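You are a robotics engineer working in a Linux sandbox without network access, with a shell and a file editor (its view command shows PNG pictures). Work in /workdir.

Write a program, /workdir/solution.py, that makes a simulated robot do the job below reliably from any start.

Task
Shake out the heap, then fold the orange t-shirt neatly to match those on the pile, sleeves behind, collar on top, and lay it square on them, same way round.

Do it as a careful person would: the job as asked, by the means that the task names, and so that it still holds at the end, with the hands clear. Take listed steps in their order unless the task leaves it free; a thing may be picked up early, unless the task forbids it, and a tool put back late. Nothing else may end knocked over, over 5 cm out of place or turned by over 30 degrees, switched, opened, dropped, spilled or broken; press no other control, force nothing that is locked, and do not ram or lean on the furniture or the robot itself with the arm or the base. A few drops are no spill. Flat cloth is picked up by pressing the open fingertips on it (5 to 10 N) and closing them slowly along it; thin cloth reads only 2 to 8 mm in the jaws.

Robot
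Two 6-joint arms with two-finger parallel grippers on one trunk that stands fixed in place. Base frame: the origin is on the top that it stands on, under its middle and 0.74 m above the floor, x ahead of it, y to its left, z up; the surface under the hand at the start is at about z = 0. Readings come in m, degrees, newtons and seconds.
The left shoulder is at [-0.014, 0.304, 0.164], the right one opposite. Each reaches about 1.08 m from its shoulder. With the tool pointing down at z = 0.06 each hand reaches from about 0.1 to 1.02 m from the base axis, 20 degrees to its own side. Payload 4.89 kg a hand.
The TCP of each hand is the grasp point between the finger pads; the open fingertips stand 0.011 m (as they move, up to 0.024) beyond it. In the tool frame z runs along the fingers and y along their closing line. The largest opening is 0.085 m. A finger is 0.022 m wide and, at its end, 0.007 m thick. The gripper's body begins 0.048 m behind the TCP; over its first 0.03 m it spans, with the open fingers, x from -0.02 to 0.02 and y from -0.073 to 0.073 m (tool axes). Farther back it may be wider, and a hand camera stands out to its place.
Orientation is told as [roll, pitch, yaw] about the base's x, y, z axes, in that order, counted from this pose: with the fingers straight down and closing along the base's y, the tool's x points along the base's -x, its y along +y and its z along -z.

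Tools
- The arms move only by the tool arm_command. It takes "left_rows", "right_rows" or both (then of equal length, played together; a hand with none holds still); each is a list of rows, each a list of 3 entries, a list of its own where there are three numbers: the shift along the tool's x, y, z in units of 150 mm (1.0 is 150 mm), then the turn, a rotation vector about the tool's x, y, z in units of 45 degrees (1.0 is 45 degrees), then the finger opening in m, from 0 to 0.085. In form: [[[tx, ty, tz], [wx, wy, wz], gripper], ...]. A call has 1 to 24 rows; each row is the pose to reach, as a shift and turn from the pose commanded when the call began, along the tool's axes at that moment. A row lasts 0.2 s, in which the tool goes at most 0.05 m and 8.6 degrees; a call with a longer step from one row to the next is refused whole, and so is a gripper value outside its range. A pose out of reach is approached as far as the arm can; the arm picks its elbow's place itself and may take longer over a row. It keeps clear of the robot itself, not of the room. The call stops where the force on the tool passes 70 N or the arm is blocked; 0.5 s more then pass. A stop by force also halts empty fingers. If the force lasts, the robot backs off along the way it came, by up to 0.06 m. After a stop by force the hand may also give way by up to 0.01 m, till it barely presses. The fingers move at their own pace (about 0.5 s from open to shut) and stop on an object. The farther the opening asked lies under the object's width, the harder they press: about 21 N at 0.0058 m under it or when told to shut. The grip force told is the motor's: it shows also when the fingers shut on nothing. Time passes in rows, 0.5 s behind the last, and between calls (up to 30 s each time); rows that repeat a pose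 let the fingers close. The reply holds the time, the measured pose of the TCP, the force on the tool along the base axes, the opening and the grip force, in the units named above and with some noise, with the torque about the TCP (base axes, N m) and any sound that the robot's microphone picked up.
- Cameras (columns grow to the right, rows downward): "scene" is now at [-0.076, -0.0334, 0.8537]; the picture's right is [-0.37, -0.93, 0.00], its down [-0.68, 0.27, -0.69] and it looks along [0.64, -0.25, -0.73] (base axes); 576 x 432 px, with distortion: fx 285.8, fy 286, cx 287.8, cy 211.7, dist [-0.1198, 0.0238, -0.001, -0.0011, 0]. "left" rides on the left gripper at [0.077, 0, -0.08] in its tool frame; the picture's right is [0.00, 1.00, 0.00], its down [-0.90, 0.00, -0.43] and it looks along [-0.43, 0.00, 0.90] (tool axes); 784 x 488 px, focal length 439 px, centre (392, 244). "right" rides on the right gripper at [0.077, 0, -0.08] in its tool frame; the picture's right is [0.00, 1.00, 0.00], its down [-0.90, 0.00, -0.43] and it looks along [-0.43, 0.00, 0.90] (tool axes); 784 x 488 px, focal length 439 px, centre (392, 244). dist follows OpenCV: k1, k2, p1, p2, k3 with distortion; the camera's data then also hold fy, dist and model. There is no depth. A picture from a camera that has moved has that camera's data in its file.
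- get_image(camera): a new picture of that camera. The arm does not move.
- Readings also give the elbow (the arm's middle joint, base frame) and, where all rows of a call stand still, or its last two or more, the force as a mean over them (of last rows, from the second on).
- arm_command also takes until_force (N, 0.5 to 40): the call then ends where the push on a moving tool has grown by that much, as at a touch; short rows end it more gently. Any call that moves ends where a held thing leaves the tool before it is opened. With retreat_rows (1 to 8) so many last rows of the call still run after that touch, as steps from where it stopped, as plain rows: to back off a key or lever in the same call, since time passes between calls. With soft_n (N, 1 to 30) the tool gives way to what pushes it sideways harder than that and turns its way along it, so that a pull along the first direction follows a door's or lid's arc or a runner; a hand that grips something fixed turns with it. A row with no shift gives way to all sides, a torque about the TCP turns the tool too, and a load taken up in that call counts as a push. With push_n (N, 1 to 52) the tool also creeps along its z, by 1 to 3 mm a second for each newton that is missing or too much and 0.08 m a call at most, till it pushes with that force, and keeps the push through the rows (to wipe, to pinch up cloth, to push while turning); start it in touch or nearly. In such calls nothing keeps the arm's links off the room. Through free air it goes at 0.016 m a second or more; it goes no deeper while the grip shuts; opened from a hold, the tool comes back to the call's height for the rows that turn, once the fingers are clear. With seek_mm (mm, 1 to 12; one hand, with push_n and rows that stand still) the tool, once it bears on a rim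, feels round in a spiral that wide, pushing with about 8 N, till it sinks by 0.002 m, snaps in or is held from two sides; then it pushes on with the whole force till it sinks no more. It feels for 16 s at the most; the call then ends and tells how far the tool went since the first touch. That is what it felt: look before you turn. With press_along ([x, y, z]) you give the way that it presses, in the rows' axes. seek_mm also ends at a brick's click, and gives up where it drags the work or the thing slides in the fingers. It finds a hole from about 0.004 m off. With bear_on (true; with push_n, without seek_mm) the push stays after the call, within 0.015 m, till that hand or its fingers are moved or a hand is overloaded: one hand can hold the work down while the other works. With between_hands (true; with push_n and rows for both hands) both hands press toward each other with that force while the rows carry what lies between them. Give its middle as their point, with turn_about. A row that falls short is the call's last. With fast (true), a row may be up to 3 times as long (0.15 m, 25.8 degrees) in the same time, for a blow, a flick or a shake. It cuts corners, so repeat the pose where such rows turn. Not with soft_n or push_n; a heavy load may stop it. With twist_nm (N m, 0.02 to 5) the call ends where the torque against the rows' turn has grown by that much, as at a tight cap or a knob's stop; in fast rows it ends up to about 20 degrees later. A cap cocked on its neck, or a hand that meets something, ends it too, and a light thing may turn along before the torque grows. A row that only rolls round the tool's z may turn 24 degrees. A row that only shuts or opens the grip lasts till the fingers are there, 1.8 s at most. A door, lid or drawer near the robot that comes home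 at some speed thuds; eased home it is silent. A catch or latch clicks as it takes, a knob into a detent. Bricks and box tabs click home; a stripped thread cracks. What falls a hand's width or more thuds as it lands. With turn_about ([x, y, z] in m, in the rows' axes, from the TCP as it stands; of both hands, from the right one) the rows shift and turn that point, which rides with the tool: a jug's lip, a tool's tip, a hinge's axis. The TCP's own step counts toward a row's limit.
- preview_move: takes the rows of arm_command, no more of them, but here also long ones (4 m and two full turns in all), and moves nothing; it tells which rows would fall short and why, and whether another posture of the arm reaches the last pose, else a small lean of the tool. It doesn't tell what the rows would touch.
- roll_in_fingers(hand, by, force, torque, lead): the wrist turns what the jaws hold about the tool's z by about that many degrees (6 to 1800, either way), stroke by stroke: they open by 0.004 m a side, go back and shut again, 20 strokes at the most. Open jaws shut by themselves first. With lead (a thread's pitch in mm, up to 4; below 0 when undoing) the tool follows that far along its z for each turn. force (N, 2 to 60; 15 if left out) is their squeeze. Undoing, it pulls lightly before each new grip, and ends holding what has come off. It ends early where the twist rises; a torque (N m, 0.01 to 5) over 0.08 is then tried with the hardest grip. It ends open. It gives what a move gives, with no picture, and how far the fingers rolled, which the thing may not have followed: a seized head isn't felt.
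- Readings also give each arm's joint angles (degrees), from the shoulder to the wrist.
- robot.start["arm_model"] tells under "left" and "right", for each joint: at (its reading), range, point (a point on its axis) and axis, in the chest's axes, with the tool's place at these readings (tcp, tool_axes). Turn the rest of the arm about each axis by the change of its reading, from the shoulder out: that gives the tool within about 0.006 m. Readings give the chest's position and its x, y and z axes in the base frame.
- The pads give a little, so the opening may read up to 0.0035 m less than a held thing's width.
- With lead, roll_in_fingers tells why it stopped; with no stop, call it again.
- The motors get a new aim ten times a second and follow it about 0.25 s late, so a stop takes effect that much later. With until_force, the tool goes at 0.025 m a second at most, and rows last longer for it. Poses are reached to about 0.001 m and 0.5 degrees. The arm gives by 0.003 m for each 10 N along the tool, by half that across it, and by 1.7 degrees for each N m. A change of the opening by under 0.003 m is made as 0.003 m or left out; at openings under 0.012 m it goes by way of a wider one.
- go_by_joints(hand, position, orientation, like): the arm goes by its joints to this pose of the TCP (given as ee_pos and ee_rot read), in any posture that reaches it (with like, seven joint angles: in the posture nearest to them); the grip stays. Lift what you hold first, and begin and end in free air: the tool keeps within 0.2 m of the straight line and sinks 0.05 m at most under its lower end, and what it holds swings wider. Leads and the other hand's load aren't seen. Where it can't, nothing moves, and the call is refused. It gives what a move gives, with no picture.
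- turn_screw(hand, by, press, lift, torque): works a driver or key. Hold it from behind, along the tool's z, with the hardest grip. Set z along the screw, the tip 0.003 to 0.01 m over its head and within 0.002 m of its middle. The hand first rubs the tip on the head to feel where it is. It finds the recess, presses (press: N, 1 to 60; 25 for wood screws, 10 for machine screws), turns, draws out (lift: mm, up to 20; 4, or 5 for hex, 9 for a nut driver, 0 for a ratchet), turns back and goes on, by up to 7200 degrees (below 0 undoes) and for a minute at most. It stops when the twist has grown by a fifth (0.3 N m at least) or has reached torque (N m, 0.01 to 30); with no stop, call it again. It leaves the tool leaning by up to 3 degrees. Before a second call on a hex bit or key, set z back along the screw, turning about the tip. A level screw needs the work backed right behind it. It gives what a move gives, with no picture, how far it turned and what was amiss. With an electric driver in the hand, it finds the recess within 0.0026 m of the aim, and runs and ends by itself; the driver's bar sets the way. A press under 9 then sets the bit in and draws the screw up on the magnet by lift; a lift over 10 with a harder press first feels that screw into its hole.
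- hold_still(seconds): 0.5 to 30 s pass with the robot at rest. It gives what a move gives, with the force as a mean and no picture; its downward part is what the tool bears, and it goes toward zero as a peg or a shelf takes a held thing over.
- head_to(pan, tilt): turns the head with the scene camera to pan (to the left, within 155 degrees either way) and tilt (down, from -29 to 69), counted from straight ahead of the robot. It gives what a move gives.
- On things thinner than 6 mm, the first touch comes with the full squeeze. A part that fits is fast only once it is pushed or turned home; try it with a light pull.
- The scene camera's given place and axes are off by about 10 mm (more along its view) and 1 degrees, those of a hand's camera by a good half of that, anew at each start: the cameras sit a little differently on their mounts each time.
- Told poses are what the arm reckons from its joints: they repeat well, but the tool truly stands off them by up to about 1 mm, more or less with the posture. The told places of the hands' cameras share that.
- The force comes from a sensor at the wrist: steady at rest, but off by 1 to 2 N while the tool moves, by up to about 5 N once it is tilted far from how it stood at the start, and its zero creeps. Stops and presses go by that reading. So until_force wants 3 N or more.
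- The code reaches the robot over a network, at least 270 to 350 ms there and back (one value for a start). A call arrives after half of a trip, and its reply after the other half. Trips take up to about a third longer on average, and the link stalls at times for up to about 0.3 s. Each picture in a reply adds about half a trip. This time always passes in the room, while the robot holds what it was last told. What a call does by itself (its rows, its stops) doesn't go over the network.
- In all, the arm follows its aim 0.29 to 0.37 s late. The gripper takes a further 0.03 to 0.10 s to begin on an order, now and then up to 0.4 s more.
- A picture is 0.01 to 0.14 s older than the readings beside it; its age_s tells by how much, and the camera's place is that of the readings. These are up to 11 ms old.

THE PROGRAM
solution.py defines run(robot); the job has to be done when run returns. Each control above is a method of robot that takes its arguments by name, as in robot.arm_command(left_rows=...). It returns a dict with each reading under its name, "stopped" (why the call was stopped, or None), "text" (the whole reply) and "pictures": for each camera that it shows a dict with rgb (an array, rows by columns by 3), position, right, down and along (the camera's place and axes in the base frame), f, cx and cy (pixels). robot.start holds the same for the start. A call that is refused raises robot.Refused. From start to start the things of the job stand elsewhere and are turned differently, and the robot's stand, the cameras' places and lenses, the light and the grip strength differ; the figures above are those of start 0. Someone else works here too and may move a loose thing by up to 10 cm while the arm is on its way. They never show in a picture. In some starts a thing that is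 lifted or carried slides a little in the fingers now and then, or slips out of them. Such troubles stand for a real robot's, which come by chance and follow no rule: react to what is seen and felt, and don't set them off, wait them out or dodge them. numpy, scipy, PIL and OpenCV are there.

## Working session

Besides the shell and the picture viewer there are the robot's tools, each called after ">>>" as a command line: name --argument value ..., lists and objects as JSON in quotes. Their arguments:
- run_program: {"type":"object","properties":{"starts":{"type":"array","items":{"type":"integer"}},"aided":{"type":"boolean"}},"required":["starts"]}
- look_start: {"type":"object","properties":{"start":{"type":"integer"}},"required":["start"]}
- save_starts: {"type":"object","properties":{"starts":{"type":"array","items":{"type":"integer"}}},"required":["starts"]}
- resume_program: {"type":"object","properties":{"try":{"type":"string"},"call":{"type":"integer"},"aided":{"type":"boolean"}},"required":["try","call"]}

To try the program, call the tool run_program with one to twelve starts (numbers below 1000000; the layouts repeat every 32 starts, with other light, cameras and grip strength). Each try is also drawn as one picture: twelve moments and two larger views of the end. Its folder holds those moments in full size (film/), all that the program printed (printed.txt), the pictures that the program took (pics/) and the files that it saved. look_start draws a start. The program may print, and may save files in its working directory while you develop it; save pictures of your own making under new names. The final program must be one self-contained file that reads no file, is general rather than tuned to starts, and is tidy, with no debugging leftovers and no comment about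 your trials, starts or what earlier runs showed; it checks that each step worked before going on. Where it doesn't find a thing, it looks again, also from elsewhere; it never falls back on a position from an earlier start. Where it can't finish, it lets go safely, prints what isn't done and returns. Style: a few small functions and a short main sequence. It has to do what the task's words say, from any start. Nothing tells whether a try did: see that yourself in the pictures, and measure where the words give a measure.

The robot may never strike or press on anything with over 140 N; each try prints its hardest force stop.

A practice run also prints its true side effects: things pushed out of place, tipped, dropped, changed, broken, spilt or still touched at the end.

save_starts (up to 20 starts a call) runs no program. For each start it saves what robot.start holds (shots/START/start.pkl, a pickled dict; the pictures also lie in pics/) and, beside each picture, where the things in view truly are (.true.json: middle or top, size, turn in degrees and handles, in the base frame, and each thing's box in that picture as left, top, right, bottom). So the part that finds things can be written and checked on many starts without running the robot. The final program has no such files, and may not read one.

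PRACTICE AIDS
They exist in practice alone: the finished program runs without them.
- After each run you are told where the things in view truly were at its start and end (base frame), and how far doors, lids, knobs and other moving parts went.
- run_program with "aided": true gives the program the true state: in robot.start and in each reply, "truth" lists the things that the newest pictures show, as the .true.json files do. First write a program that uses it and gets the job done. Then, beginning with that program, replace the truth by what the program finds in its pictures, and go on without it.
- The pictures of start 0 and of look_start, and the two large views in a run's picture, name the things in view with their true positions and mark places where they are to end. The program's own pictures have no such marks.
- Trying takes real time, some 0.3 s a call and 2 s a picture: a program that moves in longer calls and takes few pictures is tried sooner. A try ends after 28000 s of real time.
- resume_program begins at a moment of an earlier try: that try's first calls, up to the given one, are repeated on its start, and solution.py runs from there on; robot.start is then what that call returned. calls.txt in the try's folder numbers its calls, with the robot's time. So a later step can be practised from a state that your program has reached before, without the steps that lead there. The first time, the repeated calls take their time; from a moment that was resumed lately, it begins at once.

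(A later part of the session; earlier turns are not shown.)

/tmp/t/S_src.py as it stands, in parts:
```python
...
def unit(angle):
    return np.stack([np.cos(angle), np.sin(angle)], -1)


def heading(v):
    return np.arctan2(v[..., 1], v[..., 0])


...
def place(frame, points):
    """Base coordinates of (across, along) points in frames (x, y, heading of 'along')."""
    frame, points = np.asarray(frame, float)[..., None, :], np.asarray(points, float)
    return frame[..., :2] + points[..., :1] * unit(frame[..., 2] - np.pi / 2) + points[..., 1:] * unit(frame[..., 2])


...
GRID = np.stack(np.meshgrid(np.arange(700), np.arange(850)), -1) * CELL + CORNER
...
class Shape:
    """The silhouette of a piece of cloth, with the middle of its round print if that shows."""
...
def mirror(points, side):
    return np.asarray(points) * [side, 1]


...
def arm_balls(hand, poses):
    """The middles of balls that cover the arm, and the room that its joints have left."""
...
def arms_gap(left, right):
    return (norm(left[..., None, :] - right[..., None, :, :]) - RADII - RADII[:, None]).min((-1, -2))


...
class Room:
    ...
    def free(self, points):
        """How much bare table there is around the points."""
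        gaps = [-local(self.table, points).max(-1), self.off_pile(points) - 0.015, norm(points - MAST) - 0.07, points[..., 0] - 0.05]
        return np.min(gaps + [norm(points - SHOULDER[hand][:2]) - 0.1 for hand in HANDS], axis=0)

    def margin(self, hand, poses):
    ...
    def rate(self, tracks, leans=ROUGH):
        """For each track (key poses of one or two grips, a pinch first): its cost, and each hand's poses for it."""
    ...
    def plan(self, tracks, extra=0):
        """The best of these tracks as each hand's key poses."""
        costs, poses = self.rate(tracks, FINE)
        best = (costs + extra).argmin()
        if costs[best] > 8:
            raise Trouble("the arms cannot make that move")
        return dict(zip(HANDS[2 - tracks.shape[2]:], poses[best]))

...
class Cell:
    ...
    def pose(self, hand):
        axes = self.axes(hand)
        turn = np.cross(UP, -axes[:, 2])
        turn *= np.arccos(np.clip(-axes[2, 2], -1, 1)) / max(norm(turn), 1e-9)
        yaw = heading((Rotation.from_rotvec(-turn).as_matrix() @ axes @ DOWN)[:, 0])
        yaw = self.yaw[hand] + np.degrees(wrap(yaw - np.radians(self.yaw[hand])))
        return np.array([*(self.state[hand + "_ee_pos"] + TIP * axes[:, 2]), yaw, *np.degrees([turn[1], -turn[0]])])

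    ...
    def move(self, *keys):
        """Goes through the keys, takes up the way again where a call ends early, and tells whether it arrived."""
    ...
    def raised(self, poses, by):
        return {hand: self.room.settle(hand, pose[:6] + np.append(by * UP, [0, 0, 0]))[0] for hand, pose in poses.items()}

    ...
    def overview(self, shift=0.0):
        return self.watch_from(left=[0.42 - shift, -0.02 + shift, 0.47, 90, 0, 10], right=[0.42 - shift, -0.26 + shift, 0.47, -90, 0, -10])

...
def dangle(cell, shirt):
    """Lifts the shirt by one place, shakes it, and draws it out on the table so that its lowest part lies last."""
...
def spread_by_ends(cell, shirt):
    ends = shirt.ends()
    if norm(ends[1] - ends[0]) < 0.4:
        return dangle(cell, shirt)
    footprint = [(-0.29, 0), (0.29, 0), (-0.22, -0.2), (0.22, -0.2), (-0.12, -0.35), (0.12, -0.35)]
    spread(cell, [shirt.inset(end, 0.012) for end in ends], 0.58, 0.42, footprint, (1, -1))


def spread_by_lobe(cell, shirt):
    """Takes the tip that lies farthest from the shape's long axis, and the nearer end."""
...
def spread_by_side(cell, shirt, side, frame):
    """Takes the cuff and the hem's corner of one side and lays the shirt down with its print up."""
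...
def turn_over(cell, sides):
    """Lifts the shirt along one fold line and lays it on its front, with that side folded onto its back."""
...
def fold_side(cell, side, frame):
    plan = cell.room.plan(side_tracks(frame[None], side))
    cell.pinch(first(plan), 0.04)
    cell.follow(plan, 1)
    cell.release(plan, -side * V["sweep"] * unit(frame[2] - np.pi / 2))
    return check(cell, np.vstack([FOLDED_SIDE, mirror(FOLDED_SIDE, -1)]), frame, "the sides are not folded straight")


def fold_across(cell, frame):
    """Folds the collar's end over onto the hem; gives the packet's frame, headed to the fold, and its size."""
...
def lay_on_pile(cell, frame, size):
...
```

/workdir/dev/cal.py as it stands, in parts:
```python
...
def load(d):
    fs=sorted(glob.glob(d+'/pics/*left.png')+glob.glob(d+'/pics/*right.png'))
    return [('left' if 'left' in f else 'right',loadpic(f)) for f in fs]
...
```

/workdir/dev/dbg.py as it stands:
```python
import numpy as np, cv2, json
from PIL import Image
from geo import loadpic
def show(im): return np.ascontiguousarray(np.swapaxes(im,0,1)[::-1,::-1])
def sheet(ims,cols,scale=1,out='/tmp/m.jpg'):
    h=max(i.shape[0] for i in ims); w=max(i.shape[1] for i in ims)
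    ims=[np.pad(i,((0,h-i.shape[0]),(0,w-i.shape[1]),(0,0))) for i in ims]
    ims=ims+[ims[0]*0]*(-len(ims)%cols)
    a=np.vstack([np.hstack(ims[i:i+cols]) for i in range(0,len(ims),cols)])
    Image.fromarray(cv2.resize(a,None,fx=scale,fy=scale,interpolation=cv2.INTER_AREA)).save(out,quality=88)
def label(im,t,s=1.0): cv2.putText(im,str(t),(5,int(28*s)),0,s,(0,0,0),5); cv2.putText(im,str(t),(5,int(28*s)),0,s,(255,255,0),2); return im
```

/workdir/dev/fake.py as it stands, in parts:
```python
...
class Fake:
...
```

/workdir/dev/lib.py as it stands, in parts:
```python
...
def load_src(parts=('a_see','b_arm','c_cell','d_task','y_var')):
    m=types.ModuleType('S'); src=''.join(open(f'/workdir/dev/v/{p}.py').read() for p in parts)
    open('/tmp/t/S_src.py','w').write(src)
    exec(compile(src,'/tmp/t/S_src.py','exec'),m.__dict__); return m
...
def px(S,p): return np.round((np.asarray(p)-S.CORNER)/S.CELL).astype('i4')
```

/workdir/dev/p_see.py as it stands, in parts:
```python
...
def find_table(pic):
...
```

View /tmp/m.jpg

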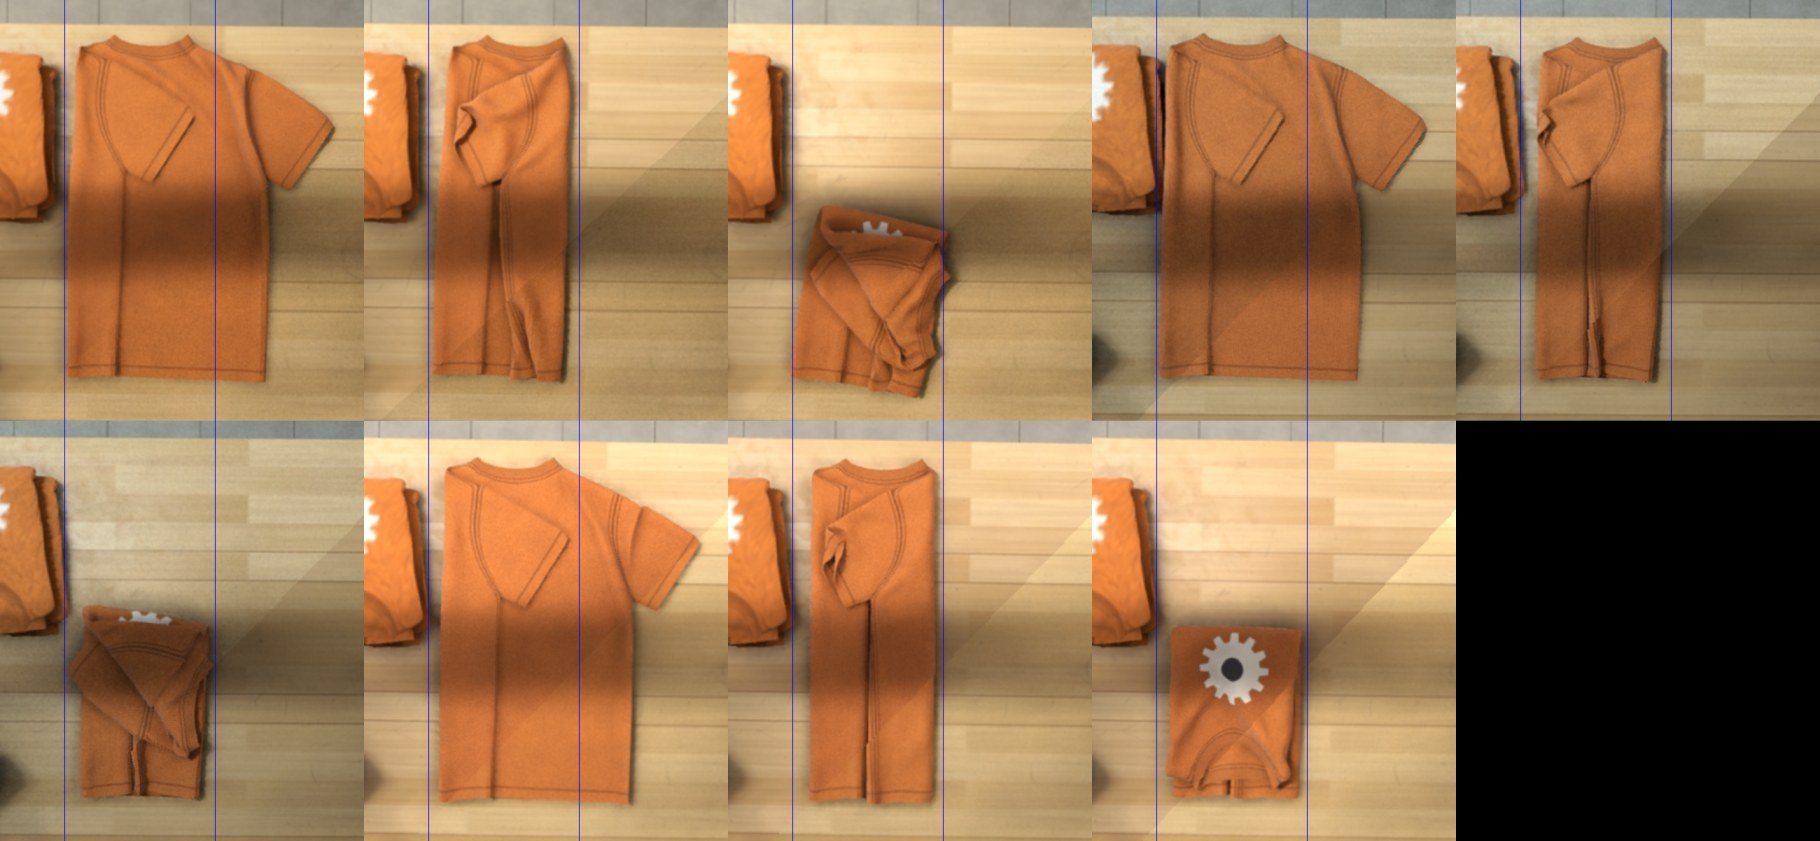

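View /tmp/m2.jpg

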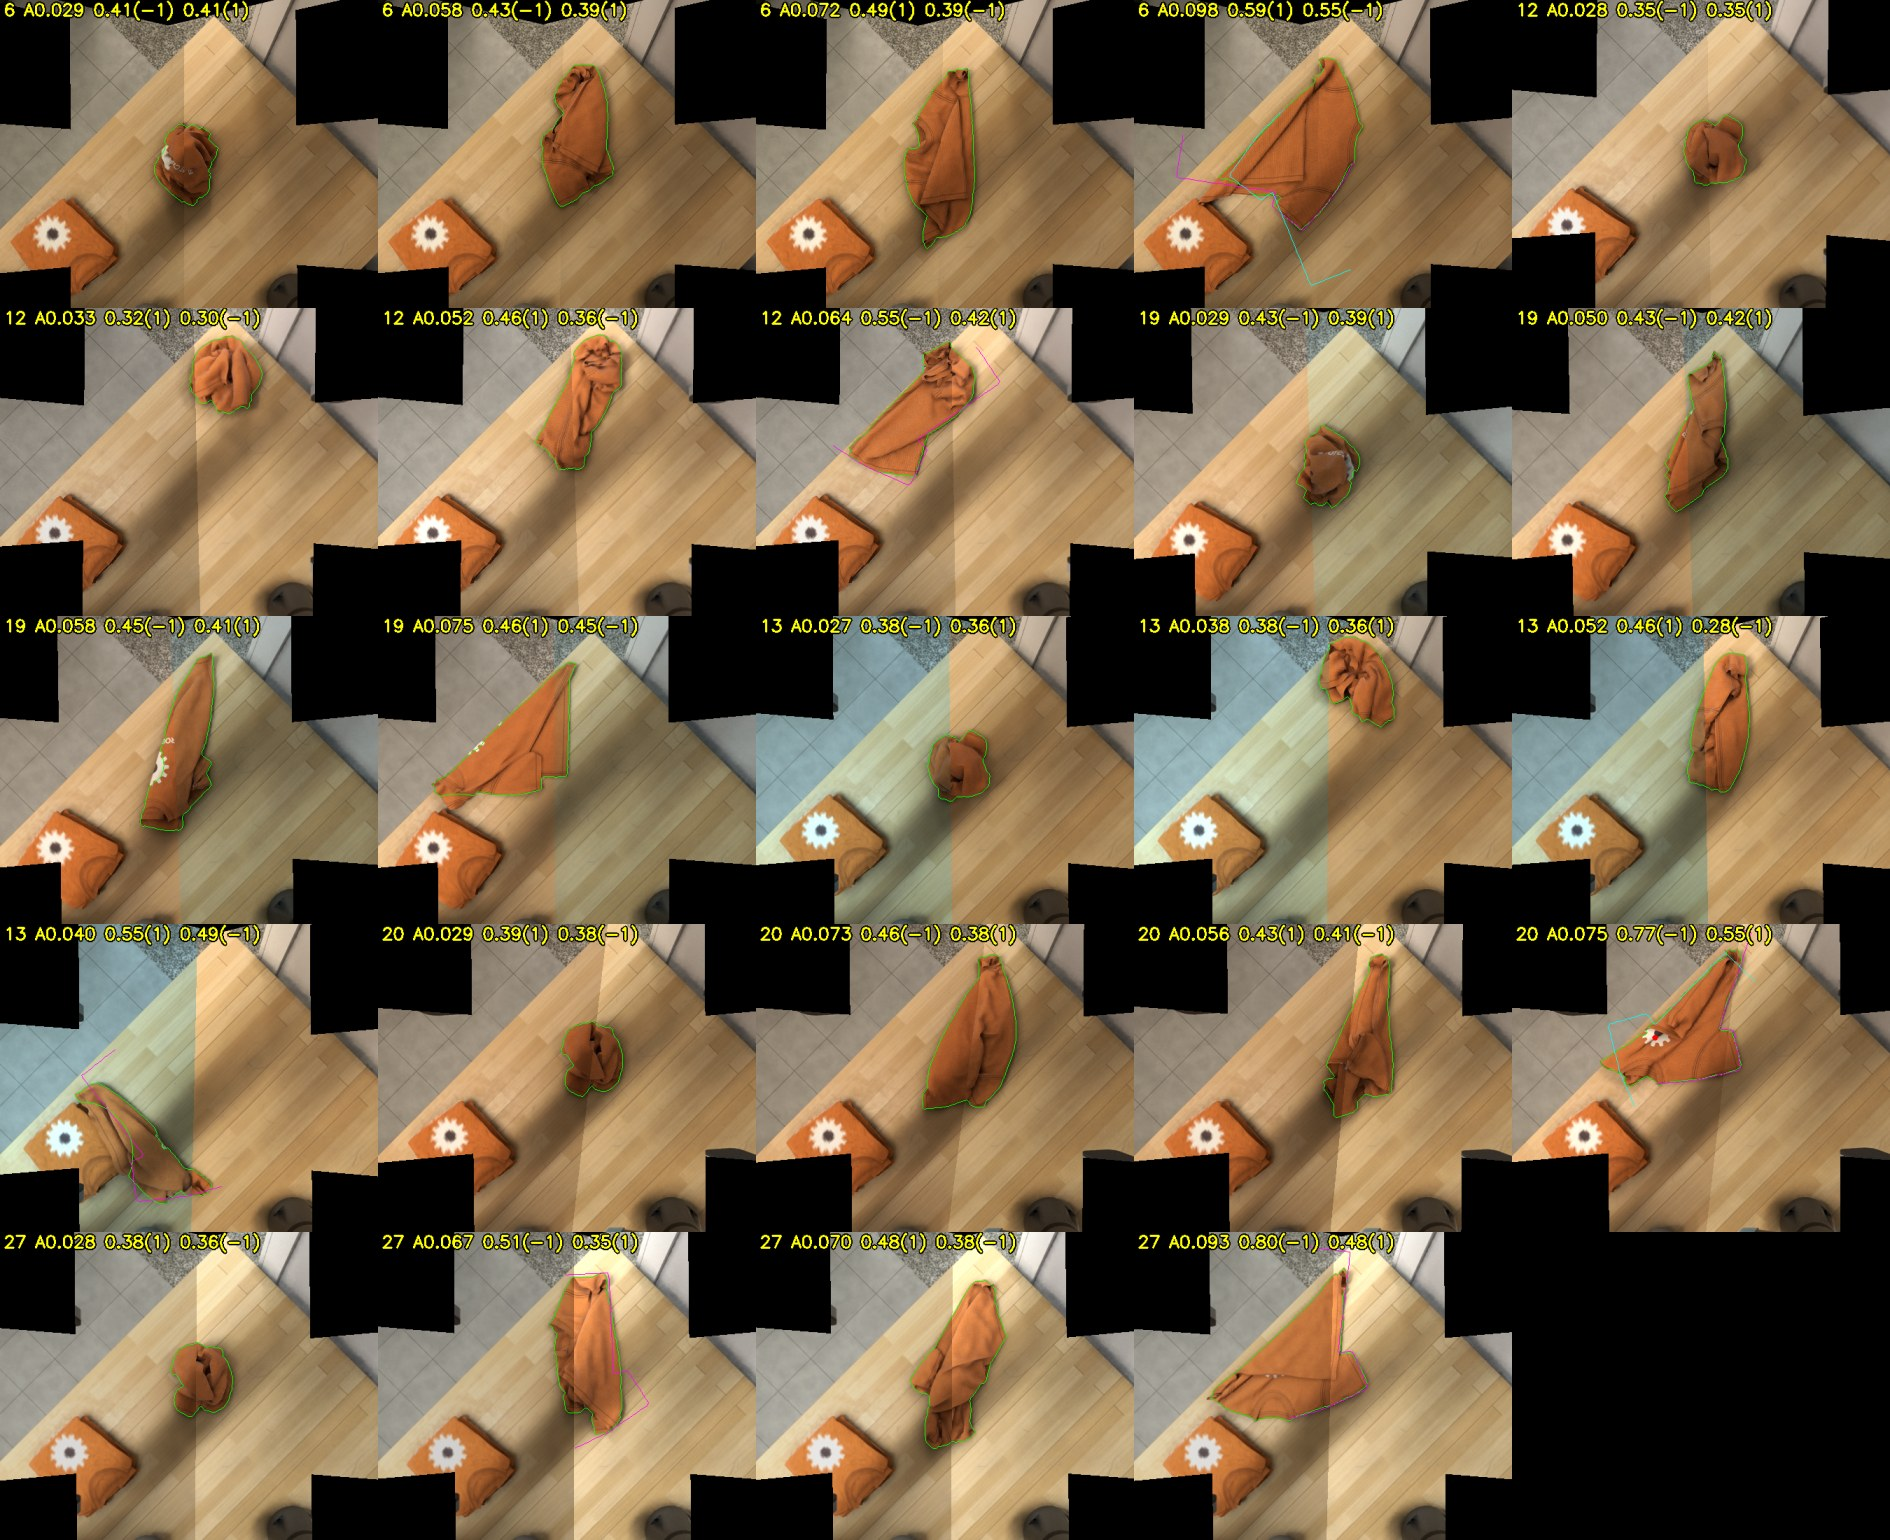

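```bash
cd /workdir && cat > /tmp/t/p5.py <<'EOF'
import sys; sys.path.insert(0,'/workdir/dev')
from lib import *; import time, pickle, cv2
from dbg import *
S=load_src(); np.set_printoptions(precision=3,suppress=True,linewidth=200)
from fake import Fake
ims=[]
for n in range(32):
    r=Fake(n); c=S.Cell(r)
    tr=r.start['truth']; pile=[x for x in tr if 'folded' in x['name']]; sh=[x for x in tr if x['name']=='orange t-shirt']
    if n in (0,5,16,17):
      for h in S.HANDS:
        b,sl=S.arm_balls(h,c.pose(h)); print(n,h,c.pose(h),'elbow',b[10],r.start[h+'_elbow'],sl.round(3), r.start['chest position'])
    if n in (16,17,26,30,31,21):
        print(n,pile[:1],sh[0]['centre'])
        ims.append(label(r.start['pictures']['scene']['rgb'].copy(),n))
sheet(ims,3,1)
EOF
python3 /tmp/t/p5.py; grep -n "def " dev/p_see.py dev/p_see2.py dev/geo.py
```

```text
0 left [ 0.475 -0.003  0.265  0.1   -0.    -0.   ] elbow [0.134 0.373 0.58 ] [0.1301, 0.3669, 0.5802] 0.208 [-0.0001, -0.0, 0.1641]
0 right [ 0.447 -0.56   0.235 -0.1   -0.    -0.1  ] elbow [-0.014 -0.36   0.578] [-0.0099, -0.354, 0.578] 0.251 [-0.0001, -0.0, 0.1641]
5 left [ 0.561 -0.011  0.286  0.1   -0.    -0.   ] elbow [0.196 0.345 0.56 ] [0.192, 0.339, 0.5601] 0.139 [0.0, 0.0, 0.1641]
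5 right [ 0.388 -0.548  0.294  0.3   -0.001  0.2  ] elbow [-0.061 -0.305  0.555] [-0.0561, -0.3001, 0.5551] 0.191 [0.0, 0.0, 0.1641]
16 left [ 0.474 -0.027  0.223 -0.    -0.1    0.2  ] elbow [0.151 0.357 0.574] [0.148, 0.352, 0.5738] 0.219 [-0.0001, -0.0001, 0.1641]
16 right [ 0.286 -0.379  0.244  0.1   -0.     0.1  ] elbow [-0.214 -0.291  0.462] [-0.2108, -0.2841, 0.4622] 0.07 [-0.0001, -0.0001, 0.1641]
16 [{'name': 'folded orange t-shirt', 'centre': [0.518, 0.147, 0.031], 'size': [0.215, 0.244, 0.021], 'yaw': 82.0, 'tilt': 0, 'foot_top_z': [0.021, 0.041], 'box': [62, 263, 148, 357]}] [0.423, -0.253, 0.038]
17 left [ 0.472 -0.054  0.243  0.    -0.     0.1  ] elbow [0.161 0.345 0.57 ] [0.1559, 0.34, 0.5701] 0.192 [-0.0002, 0.0001, 0.1641]
17 right [ 0.356 -0.434  0.231  0.    -0.    -0.   ] elbow [-0.137 -0.309  0.524] [-0.1339, -0.303, 0.5238] 0.137 [-0.0002, 0.0001, 0.1641]
17 [{'name': 'folded orange t-shirt', 'centre': [0.452, 0.127, 0.031], 'size': [0.215, 0.244, 0.021], 'yaw': 95.0, 'tilt': 0, 'foot_top_z': [0.021, 0.041], 'box': [72, 235, 167, 334]}] [0.377, -0.318, 0.035]
21 [] [0.434, -0.085, 0.038]
26 [{'name': 'folded orange t-shirt', 'centre': [0.413, 0.165, 0.031], 'size': [0.215, 0.244, 0.021], 'yaw': 86.0, 'tilt': 0, 'foot_top_z': [0.021, 0.041], 'box': [89, 212, 175, 306]}] [0.343, -0.252, 0.035]
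30 [{'name': 'folded orange t-shirt', 'centre': [0.209, 0.23, 0.031], 'size': [0.215, 0.244, 0.021], 'yaw': 141.0, 'tilt': 0, 'foot_top_z': [0.021, 0.041], 'box': [126, 267, 229, 361]}] [0.443, -0.127, 0.038]
31 [{'name': 'folded orange t-shirt', 'centre': [0.214, 0.22, 0.031], 'size': [0.215, 0.244, 0.021], 'yaw': 142.0, 'tilt': 0, 'foot_top_z': [0.021, 0.041], 'box': [140, 262, 243, 357]}] [0.443, -0.127, 0.038]
dev/p_see.py:11:def unit(angle):
dev/p_see.py:15:def project(pic, points):
dev/p_see.py:27:def top_view(pic, image, height=0.0):
dev/p_see.py:32:def warmth(rgb):
dev/p_see.py:37:def find_table(pic):
dev/p_see.py:45:    def straightness(angle):
dev/p_see2.py:3:def cells(points):
dev/p_see2.py:7:def colours(pic):
dev/p_see2.py:15:def mosaic(pics, height=0.004):
dev/p_see2.py:34:def blobs(mask, least=0.008):
dev/geo.py:3:def loadpic(path):
dev/geo.py:6:def project(pic,P):
dev/geo.py:15:def top(pic,x0=-.4,x1=1.0,y0=-1.0,y1=.8,res=.002,z=0.):
dev/geo.py:20:def grid(im,px):
```

View /tmp/m.jpg

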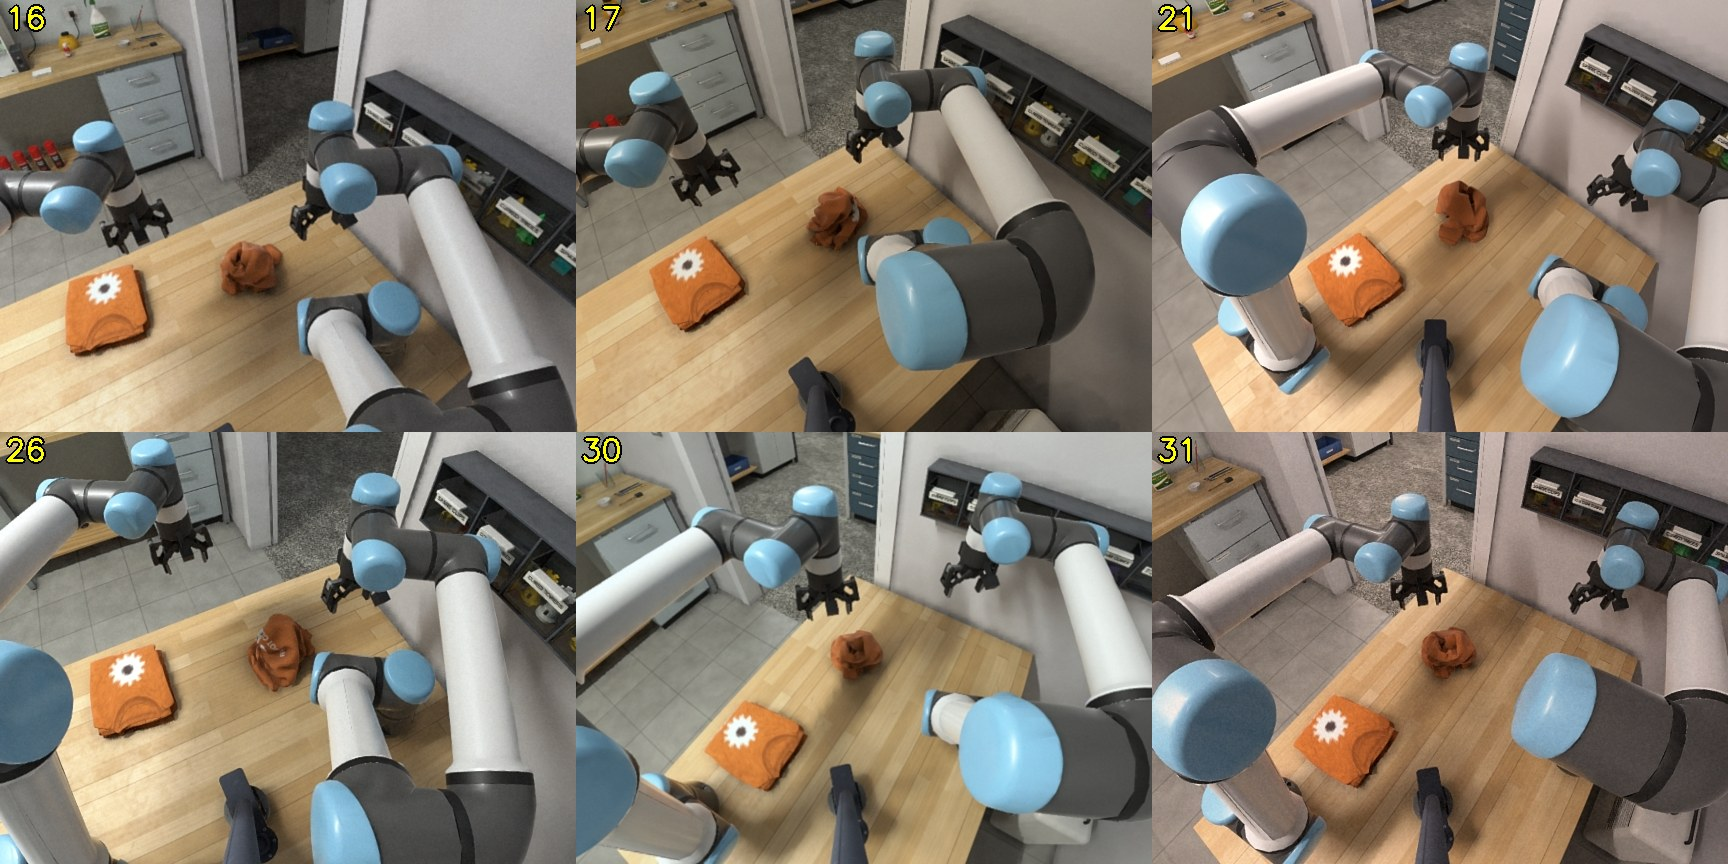

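```bash
cd /workdir && sed -n 1,60p dev/p_see.py; cat > /tmp/t/p6.py <<'EOF'
import sys; sys.path.insert(0,'/workdir/dev')
import numpy as np, pickle, json, p_see as P
for n in range(32):
    st=pickle.load(open(f'/workdir/shots/{n}/start.pkl','rb')); tr=json.load(open(f'/workdir/shots/{n}/pics/000_scene.true.json'))['things']
    print(n,[np.round(x,3).tolist() for x in P.find_table(st['pictures']['scene'])],[(x['centre'][:2],x['yaw']-90) for x in tr if 'folded' in x['name']][:1])
EOF
python3 /tmp/t/p6.py
```

```text
import numpy as np
import cv2
from scipy import ndimage, optimize
from scipy.spatial.transform import Rotation

CELL = 0.002
CORNER = np.array([-0.3, -1.0])
GRID = np.stack(np.meshgrid(np.arange(650), np.arange(850)), -1) * CELL + CORNER


def unit(angle):
    return np.array([np.cos(angle), np.sin(angle)])


def project(pic, points):
    d = points - pic["position"]
    depth = np.maximum(d @ pic["along"], 1e-3)
    x, y = d @ pic["right"] / depth, d @ pic["down"] / depth
    r2 = x * x + y * y
    k1, k2, p1, p2, k3 = pic.get("dist", [0] * 5)
    gain = 1 + r2 * (k1 + r2 * (k2 + r2 * k3))
    u = pic["cx"] + pic["f"] * (x * gain + 2 * p1 * x * y + p2 * (r2 + 2 * x * x))
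    v = pic["cy"] + pic.get("fy", pic["f"]) * (y * gain + 2 * p2 * x * y + p1 * (r2 + 2 * y * y))
    return np.where(r2 < 2.5, u, -9).astype("f4"), np.where(r2 < 2.5, v, -9).astype("f4")


def top_view(pic, image, height=0.0):
    u, v = project(pic, np.dstack([GRID, np.full(GRID.shape[:2], height)]))
    return cv2.remap(image, u, v, cv2.INTER_LINEAR)


def warmth(rgb):
    log = np.log(cv2.GaussianBlur(rgb.astype("f4"), (0, 0), 1.0) + 4)
    return log[..., 0] - log[..., 1], log[..., 0] - log[..., 2]


def find_table(pic):
    _, yellow = warmth(pic["rgb"])
    yellow = top_view(pic, yellow - np.percentile(yellow, 30))
    wood = ndimage.binary_opening(yellow > 0.25, iterations=8)
    labels, _ = ndimage.label(wood)
    wood = labels == np.bincount(labels[wood]).argmax()
    rim = GRID[wood & ~ndimage.binary_erosion(wood)]

    def straightness(angle):
        along = rim @ np.array([unit(angle), unit(angle - np.pi / 2)]).T
        return (along > np.percentile(along, 97, axis=0) - 0.01).sum()
    angle = max(np.radians(np.arange(-30, 60, 0.5)), key=straightness)
    axes = np.array([unit(angle), unit(angle - np.pi / 2)])
    return axes, np.percentile(rim @ axes.T, 0.5, axis=0), np.percentile(rim @ axes.T, 95, axis=0), woodTraceback (most recent call last):
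    return bound(*args, **kwds)
numpy._core._exceptions._UFuncOutputCastingError: Cannot cast ufunc 'multiply' output from dtype('float64') to dtype('bool') with casting rule 'same_kind'

During handling of the above exception, another exception occurred:

Traceback (most recent call last):
  File "/tmp/t/p6.py", line 5, in <module>
    print(n,[np.round(x,3).tolist() for x in P.find_table(st['pictures']['scene'])],[(x['centre'][:2],x['yaw']-90) for x in tr if 'folded' in x['name']][:1])
             ~~~~~~~~^^^^^
numpy._core._exceptions._UFuncOutputCastingError: Cannot cast ufunc 'multiply' output from dtype('float64') to dtype('bool') with casting rule 'same_kind'
```

```bash
cd /workdir && cat > /tmp/t/p6.py <<'EOF'
import sys; sys.path.insert(0,'/workdir/dev')
import numpy as np, pickle, json, p_see as P
out={}
for n in range(32):
    st=pickle.load(open(f'/workdir/shots/{n}/start.pkl','rb')); tr=json.load(open(f'/workdir/shots/{n}/pics/000_scene.true.json'))['things']
    ax,lo,hi,_=P.find_table(st['pictures']['scene']); a=np.degrees(np.arctan2(ax[0,1],ax[0,0]))
    pile=[(x['centre'][:2],x['yaw']-90) for x in tr if 'folded' in x['name']][:1]; sh=[x for x in tr if x['name']=='orange t-shirt'][0]
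    print(n,a.round(1),hi.round(3),pile,sh['centre'],sh['lies_open'])
    out[n]=dict(angle=a,hi=hi,pile=pile,shirt=sh)
pickle.dump(out,open('/workdir/dev/layouts.pkl','wb'))
EOF
python3 /tmp/t/p6.py
```

```text
0 45.5 [0.42  0.866] [([0.253, 0.147], 45.0)] [0.45, -0.391, 0.002] 1.0
1 41.0 [0.442 0.846] [([0.248, 0.115], 50.0)] [0.456, -0.384, 0.002] 1.0
2 45.0 [0.471 0.858] [([0.257, 0.182], 52.0)] [0.452, -0.32, 0.002] 1.0
3 41.5 [0.473 0.91 ] [] [0.457, -0.311, 0.002] 1.0
4 45.0 [0.498 0.834] [] [0.477, -0.295, 0.002] 1.0
5 46.0 [0.51 0.83] [] [0.449, -0.326, 0.002] 1.0
6 45.5 [0.462 0.747] [([0.213, 0.223], 41.0)] [0.456, -0.112, 0.035] 0.17
7 44.5 [0.482 0.801] [([0.265, 0.192], 44.0)] [0.463, -0.3, 0.002] 1.0
8 45.5 [0.483 0.814] [([0.24, 0.186], 49.0)] [0.466, -0.299, 0.002] 1.0
9 45.0 [0.436 0.847] [([0.25, 0.109], 47.0)] [0.459, -0.368, 0.002] 1.0
10 45.0 [0.496 0.82 ] [([0.282, 0.173], 39.0)] [0.453, -0.311, 0.002] 1.0
11 45.5 [0.498 0.811] [([0.255, 0.205], 52.0)] [0.46, -0.304, 0.002] 1.0
12 45.0 [0.496 0.833] [([0.247, 0.208], 51.0)] [0.478, -0.162, 0.038] 0.16
13 45.5 [0.48  0.808] [([0.271, 0.189], 44.0)] [0.478, -0.162, 0.038] 0.16
14 45.0 [0.512 0.791] [([0.244, 0.208], 40.0)] [0.431, -0.253, 0.002] 1.0
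15 47.0 [0.493 0.798] [([0.264, 0.185], 51.0)] [0.458, -0.307, 0.002] 1.0
16 0.0 [0.704 0.594] [([0.518, 0.147], -8.0)] [0.423, -0.253, 0.038] 0.16
17 0.5 [0.627 0.649] [([0.452, 0.127], 5.0)] [0.377, -0.318, 0.035] 0.17
18 44.5 [0.491 0.824] [] [0.462, -0.304, 0.002] 1.0
19 44.5 [0.518 0.761] [] [0.456, -0.135, 0.035] 0.17
20 43.5 [0.493 0.861] [([0.277, 0.172], 39.0)] [0.54, -0.191, 0.038] 0.16
21 44.0 [0.486 0.679] [] [0.434, -0.085, 0.038] 0.16
22 44.5 [0.467 0.854] [([0.29, 0.157], 55.0)] [0.507, -0.334, 0.002] 1.0
23 45.0 [0.498 0.844] [([0.245, 0.207], 42.0)] [0.459, -0.316, 0.002] 1.0
24 46.0 [0.497 0.831] [] [0.478, -0.162, 0.038] 0.16
25 44.5 [0.5   0.753] [([0.231, 0.24], 46.0)] [0.47, -0.12, 0.038] 0.16
26 0.5 [0.592 0.574] [([0.413, 0.165], -4.0)] [0.343, -0.252, 0.035] 0.17
27 44.0 [0.492 0.81 ] [([0.256, 0.171], 47.0)] [0.505, -0.155, 0.038] 0.16
28 45.0 [0.503 0.805] [([0.278, 0.183], 51.0)] [0.478, -0.162, 0.038] 0.16
29 44.5 [0.505 0.835] [([0.278, 0.168], 44.0)] [0.482, -0.283, 0.002] 1.0
30 45.0 [0.489 0.745] [([0.209, 0.23], 51.0)] [0.443, -0.127, 0.038] 0.16
31 45.0 [0.471 0.776] [([0.214, 0.22], 52.0)] [0.443, -0.127, 0.038] 0.16
```

```bash
cd /workdir && cat > dev/dry.py <<'EOF'
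"""Runs each step on synthetic silhouettes with the kinematic stand-in."""
import sys; sys.path.insert(0,'/workdir/dev')
from lib import *; import time, pickle
from dbg import *
from fake import Fake
S=load_src(); np.set_printoptions(precision=2,suppress=True,linewidth=220)
L=pickle.load(open('/workdir/dev/layouts.pkl','rb'))
def shape(poly,emblem=None):
    m=np.zeros(S.GRID.shape[:2],'u1'); cv2.fillPoly(m,[px(S,poly)],1); w=np.zeros_like(m)
    if emblem is not None: cv2.circle(w,px(S,emblem),24,1,-1)
    return S.Shape(m>0,w>0)
def outline(l,r): return np.vstack([r,S.mirror(l,-1)[::-1]])
def cell(n):
    r=Fake(n); c=S.Cell(r); l=L[n]; a=np.radians(round(l['angle']/45)*45)
    c.room.table=np.array([*(l['hi'][0]*S.unit(a)+l['hi'][1]*S.unit(a-np.pi/2)),a])
    p=l['pile'][0] if l['pile'] else (S.place(c.room.table,[(-.76,-.17)])[0],45)
    c.room.pile=np.array([*p[0],np.radians(p[1])]); c.room.pile_size=np.array([.215,.244])
    c.aim=lambda poses: c.move({h:np.append(p,.085) for h,p in c.raised(poses,.13).items()})
    c.picture=lambda h: None; c.measure_pile=lambda p: True; c.look_down=lambda *a: None
    c.notes=[]; c.goal=None; c.worst=[1,1]
    def wrapf(name):
        f=getattr(c.room,name)
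        def g(*a,**k):
            t=time.time(); r=f(*a,**k)
            if name=='choose': c.notes.append(f'ch {r[1]:.1f} ({time.time()-t:.1f}s)'); c.goals.append((r[1],r[0],a[0]))
            else: c.notes.append(f'pl {c.room.rate(a[0],S.FINE)[0].min():.1f}'); c.plan=r
            return r
        setattr(c.room,name,g)
    c.goals=[]; wrapf('choose'); wrapf('plan')
    send=c.send
    def s2(paths,**k):
        P={h:np.array(paths[h])[:,:6] if h in paths else None for h in S.HANDS}; N=len(next(iter(paths.values())))
        P={h:np.tile(c.pose(h),(N,1)) if p is None else p for h,p in P.items()}
        c.worst=[min(c.worst[0],*[c.room.margin(h,P[h]).min() for h in P]),min(c.worst[1],S.arms_gap(*[S.arm_balls(h,P[h])[0] for h in S.HANDS]).min())]
        send(paths,**k)
    c.send=s2
    c.overview()
    return c
def draw(c,title,polys):
    im=np.full((*S.GRID.shape[:2],3),90,'u1'); im[c.room.free(S.GRID)>0]=(215,190,150)
    cv2.polylines(im,[px(S,S.place(c.room.pile,c.room.pile_size/2*np.array([[1,1],[1,-1],[-1,-1],[-1,1]])))],True,(0,0,255),2)
    for p,col in zip(polys,((200,100,30),(0,140,0),(0,0,0))): cv2.polylines(im,[px(S,p)],True,col,2)
    for h,p in c.plan.items(): cv2.polylines(im,[px(S,p[:,:2])],False,(255,0,0) if h=='left' else (0,0,255),2); cv2.circle(im,px(S,p[0,:2]),6,(255,0,0) if h=='left' else (0,0,255),-1)
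    return label(show(im)[60:560,130:730].copy(),title,.9)
def step(c,name,f):
    c.notes.clear(); c.goals.clear(); c.worst=[1,1]; t=c.state['time']
    try: r=f()
    except S.Trouble as e: r=None; c.notes.append('TROUBLE '+str(e))
    c.overview()
    print('   ',name,*c.notes,'worst',np.round(c.worst,3),f"{c.state['time']-t:.0f}s"); return r
def best(c): return min(c.goals,key=lambda g:g[0])
def fold(c,frame,ims,n):
    full=S.place(frame,outline(S.OPEN_SIDE,S.OPEN_SIDE)); c.shirt=shape(full,S.place(frame,[S.EMBLEM])[0])
    def look():
        _,g,foot=best(c); side=int(np.sign(foot[0,0])); c.poly=S.place(g,S.mirror(outline(S.FOLDED_SIDE,S.OPEN_SIDE),side)); c.shirt=shape(c.poly); return c.shirt
    c.look=look; r=step(c,'A',lambda:S.turn_over(c,[(-1,frame),(1,frame)]))
    if r is None: return
    side,f=r; ims.append(draw(c,f'{n} A side {side}',[full,c.poly]))
    strip=S.place(f,outline(S.FOLDED_SIDE,S.FOLDED_SIDE))
    def look(): c.shirt=shape(strip); return c.shirt
    c.look=look; f2=step(c,'B',lambda:S.fold_side(c,side,f)); 
    if f2 is None: return
    pk=S.place(f2,[(-.1075,0),(.1075,0),(.1075,.245),(-.1075,.245)])
    def look(): c.shirt=shape(pk,S.place(f2,[(0,.17)])[0]); return c.shirt
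    c.look=look; r=step(c,'C',lambda:S.fold_across(c,f2))
    if r: step(c,'D',lambda:S.lay_on_pile(c,*r)); ims.append(draw(c,f'{n} D',[pk]))
if __name__=='__main__':
    ims=[]
    for n in map(int,sys.argv[1:]):
        c=cell(n); sh=L[n]['shirt']; print(n)
        if sh['lies_open']>.9:
            q=np.array(sh['own_corners'])[:,:2]; hem=(q[0]+q[1])/2; frame=np.array([*hem,S.heading(np.array(sh['neck'][:2])-hem)])
        else:
            ctr=np.array(sh['centre'][:2]); c.shirt=shape(ctr+.09*S.unit(np.arange(12)*np.pi/6)); step(c,'dangle',lambda:S.dangle(c,c.shirt))
            _,g,foot=best(c); rope=S.place(g,[(-.02,0),(.02,0),(.08,-.3),(.02,-.52),(-.02,-.52),(-.08,-.3)]); ims.append(draw(c,f'{n} dangle',[rope]))
            c.shirt=shape(rope); step(c,'dangle',lambda:S.dangle(c,c.shirt))
            step(c,'ends',lambda:S.spread_by_ends(c,c.shirt)); _,g,foot=best(c); tri=S.place(g,np.array(foot)[[0,1,5]]); ims.append(draw(c,f'{n} ends',[rope,tri]))
            c.shirt=shape(tri); step(c,'lobe',lambda:S.spread_by_lobe(c,c.shirt)); _,g,foot=best(c); ims.append(draw(c,f'{n} lobe',[tri,S.place(g,np.array(foot)[[0,1,5,4]])]))
            frame=np.array([*S.place(c.room.table,[(-.08,-.3)])[0],c.room.table[2]+np.pi/2])
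            for side,up in ((1,1),(-1,0)):
                full=S.place(frame,outline(S.OPEN_SIDE,S.OPEN_SIDE)); c.shirt=shape(full,S.place(frame,[S.EMBLEM])[0] if up else None)
                step(c,f'side {side} {up}',lambda:S.spread_by_side(c,c.shirt,side,frame)); _,g,foot=best(c); ims.append(draw(c,f'{n} side {side} up {up}',[full,S.place(g,np.array(foot)[[1,0,2,3,4,5]])]))
        fold(c,frame,ims,n)
    sheet(ims,7 if len(ims)>8 else 4,.45 if len(ims)>8 else .7)
EOF
time python3 dev/dry.py 0 4 6 21 26
```

```text
0
    A ch 3.7 (1.7s) ch 1.0 (1.8s) pl 0.6 worst [-0.01  0.06] 32s
    B pl 0.3 worst [0.01 0.05] 20s
    C pl 1.2 worst [-0.01 -0.03] 26s
    D pl 0.0 worst [0.   0.06] 26s
4
    A ch 0.2 (1.7s) ch 0.5 (1.8s) pl 0.0 worst [-0.01  0.02] 31s
    B pl 0.1 worst [-0.02  0.06] 19s
    C pl 0.8 worst [-0.02 -0.03] 25s
    D pl 0.0 worst [0.01 0.06] 27s
6
    dangle ch 0.0 (0.2s) pl 0.0 worst [-0.01 -0.04] 23s
    dangle ch 0.0 (0.2s) pl 0.0 worst [-0.01 -0.04] 28s
    ends ch 0.0 (0.7s) ch 0.4 (0.7s) pl 0.0 worst [-0.01  0.06] 29s
    lobe ch 0.0 (0.6s) ch 0.1 (0.7s) pl 0.0 worst [-0.01  0.04] 33s
    side 1 1 ch 0.0 (0.8s) pl 0.0 worst [-0.    0.06] 32s
    side -1 0 ch 4.6 (0.8s) pl 4.6 worst [-0.03 -0.03] 36s
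    A ch 0.1 (1.6s) ch 0.4 (1.6s) pl 0.0 worst [-0.    0.06] 26s
    B pl 0.1 worst [-0.01  0.06] 25s
    C pl 0.0 worst [-0.01  0.05] 27s
    D pl 0.1 worst [-0. -0.] 23s
21
    dangle ch 0.0 (0.2s) pl 0.0 worst [-0.01 -0.06] 23s
    dangle ch 0.0 (0.2s) pl 0.0 worst [-0.01 -0.06] 30s
    ends ch 0.0 (0.6s) ch 0.7 (0.6s) pl 0.0 worst [-0.02  0.06] 29s
    lobe ch 0.1 (0.6s) ch 0.4 (0.7s) pl 0.1 worst [-0.02  0.06] 32s
    side 1 1 ch 0.1 (0.7s) pl 0.1 worst [0.   0.06] 32s
    side -1 0 ch 0.6 (0.8s) pl 0.5 worst [-0.03  0.  ] 40s
    A ch 0.2 (1.6s) ch 0.5 (1.6s) pl 0.0 worst [-0.01  0.06] 33s
    B pl 0.1 worst [-0.02  0.06] 19s
    C pl 0.3 worst [-0.03 -0.02] 19s
    D pl 2.4 worst [-0.02  0.01] 29s
26
    dangle ch 0.2 (0.3s) pl 0.5 worst [-0.02 -0.06] 32s
    dangle ch 0.2 (0.3s) pl 0.1 worst [-0.02 -0.06] 38s
    ends ch 0.7 (0.7s) ch 0.5 (0.7s) pl 0.2 worst [-0.02  0.07] 38s
    lobe ch 1.1 (0.6s) ch 1.1 (0.6s) pl 0.3 worst [-0.01  0.01] 31s
    side 1 1 ch 3.3 (0.8s) pl 2.9 worst [-0.06 -0.06] 41s
    side -1 0 ch 9.0 (0.9s) TROUBLE the arms cannot make that move worst [0.01 0.07] 1s
    A ch 13.4 (1.9s) ch 6.5 (1.9s) pl 2.2 worst [-0.01  0.06] 39s
    B pl 0.4 worst [-0.02  0.03] 34s
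    C pl 0.1 worst [-0.03  0.  ] 24s
    D TROUBLE the arms cannot make that move worst [0.01 0.07] 1s
real	0m40.800s
user	0m39.172s
sys	0m1.591s
```

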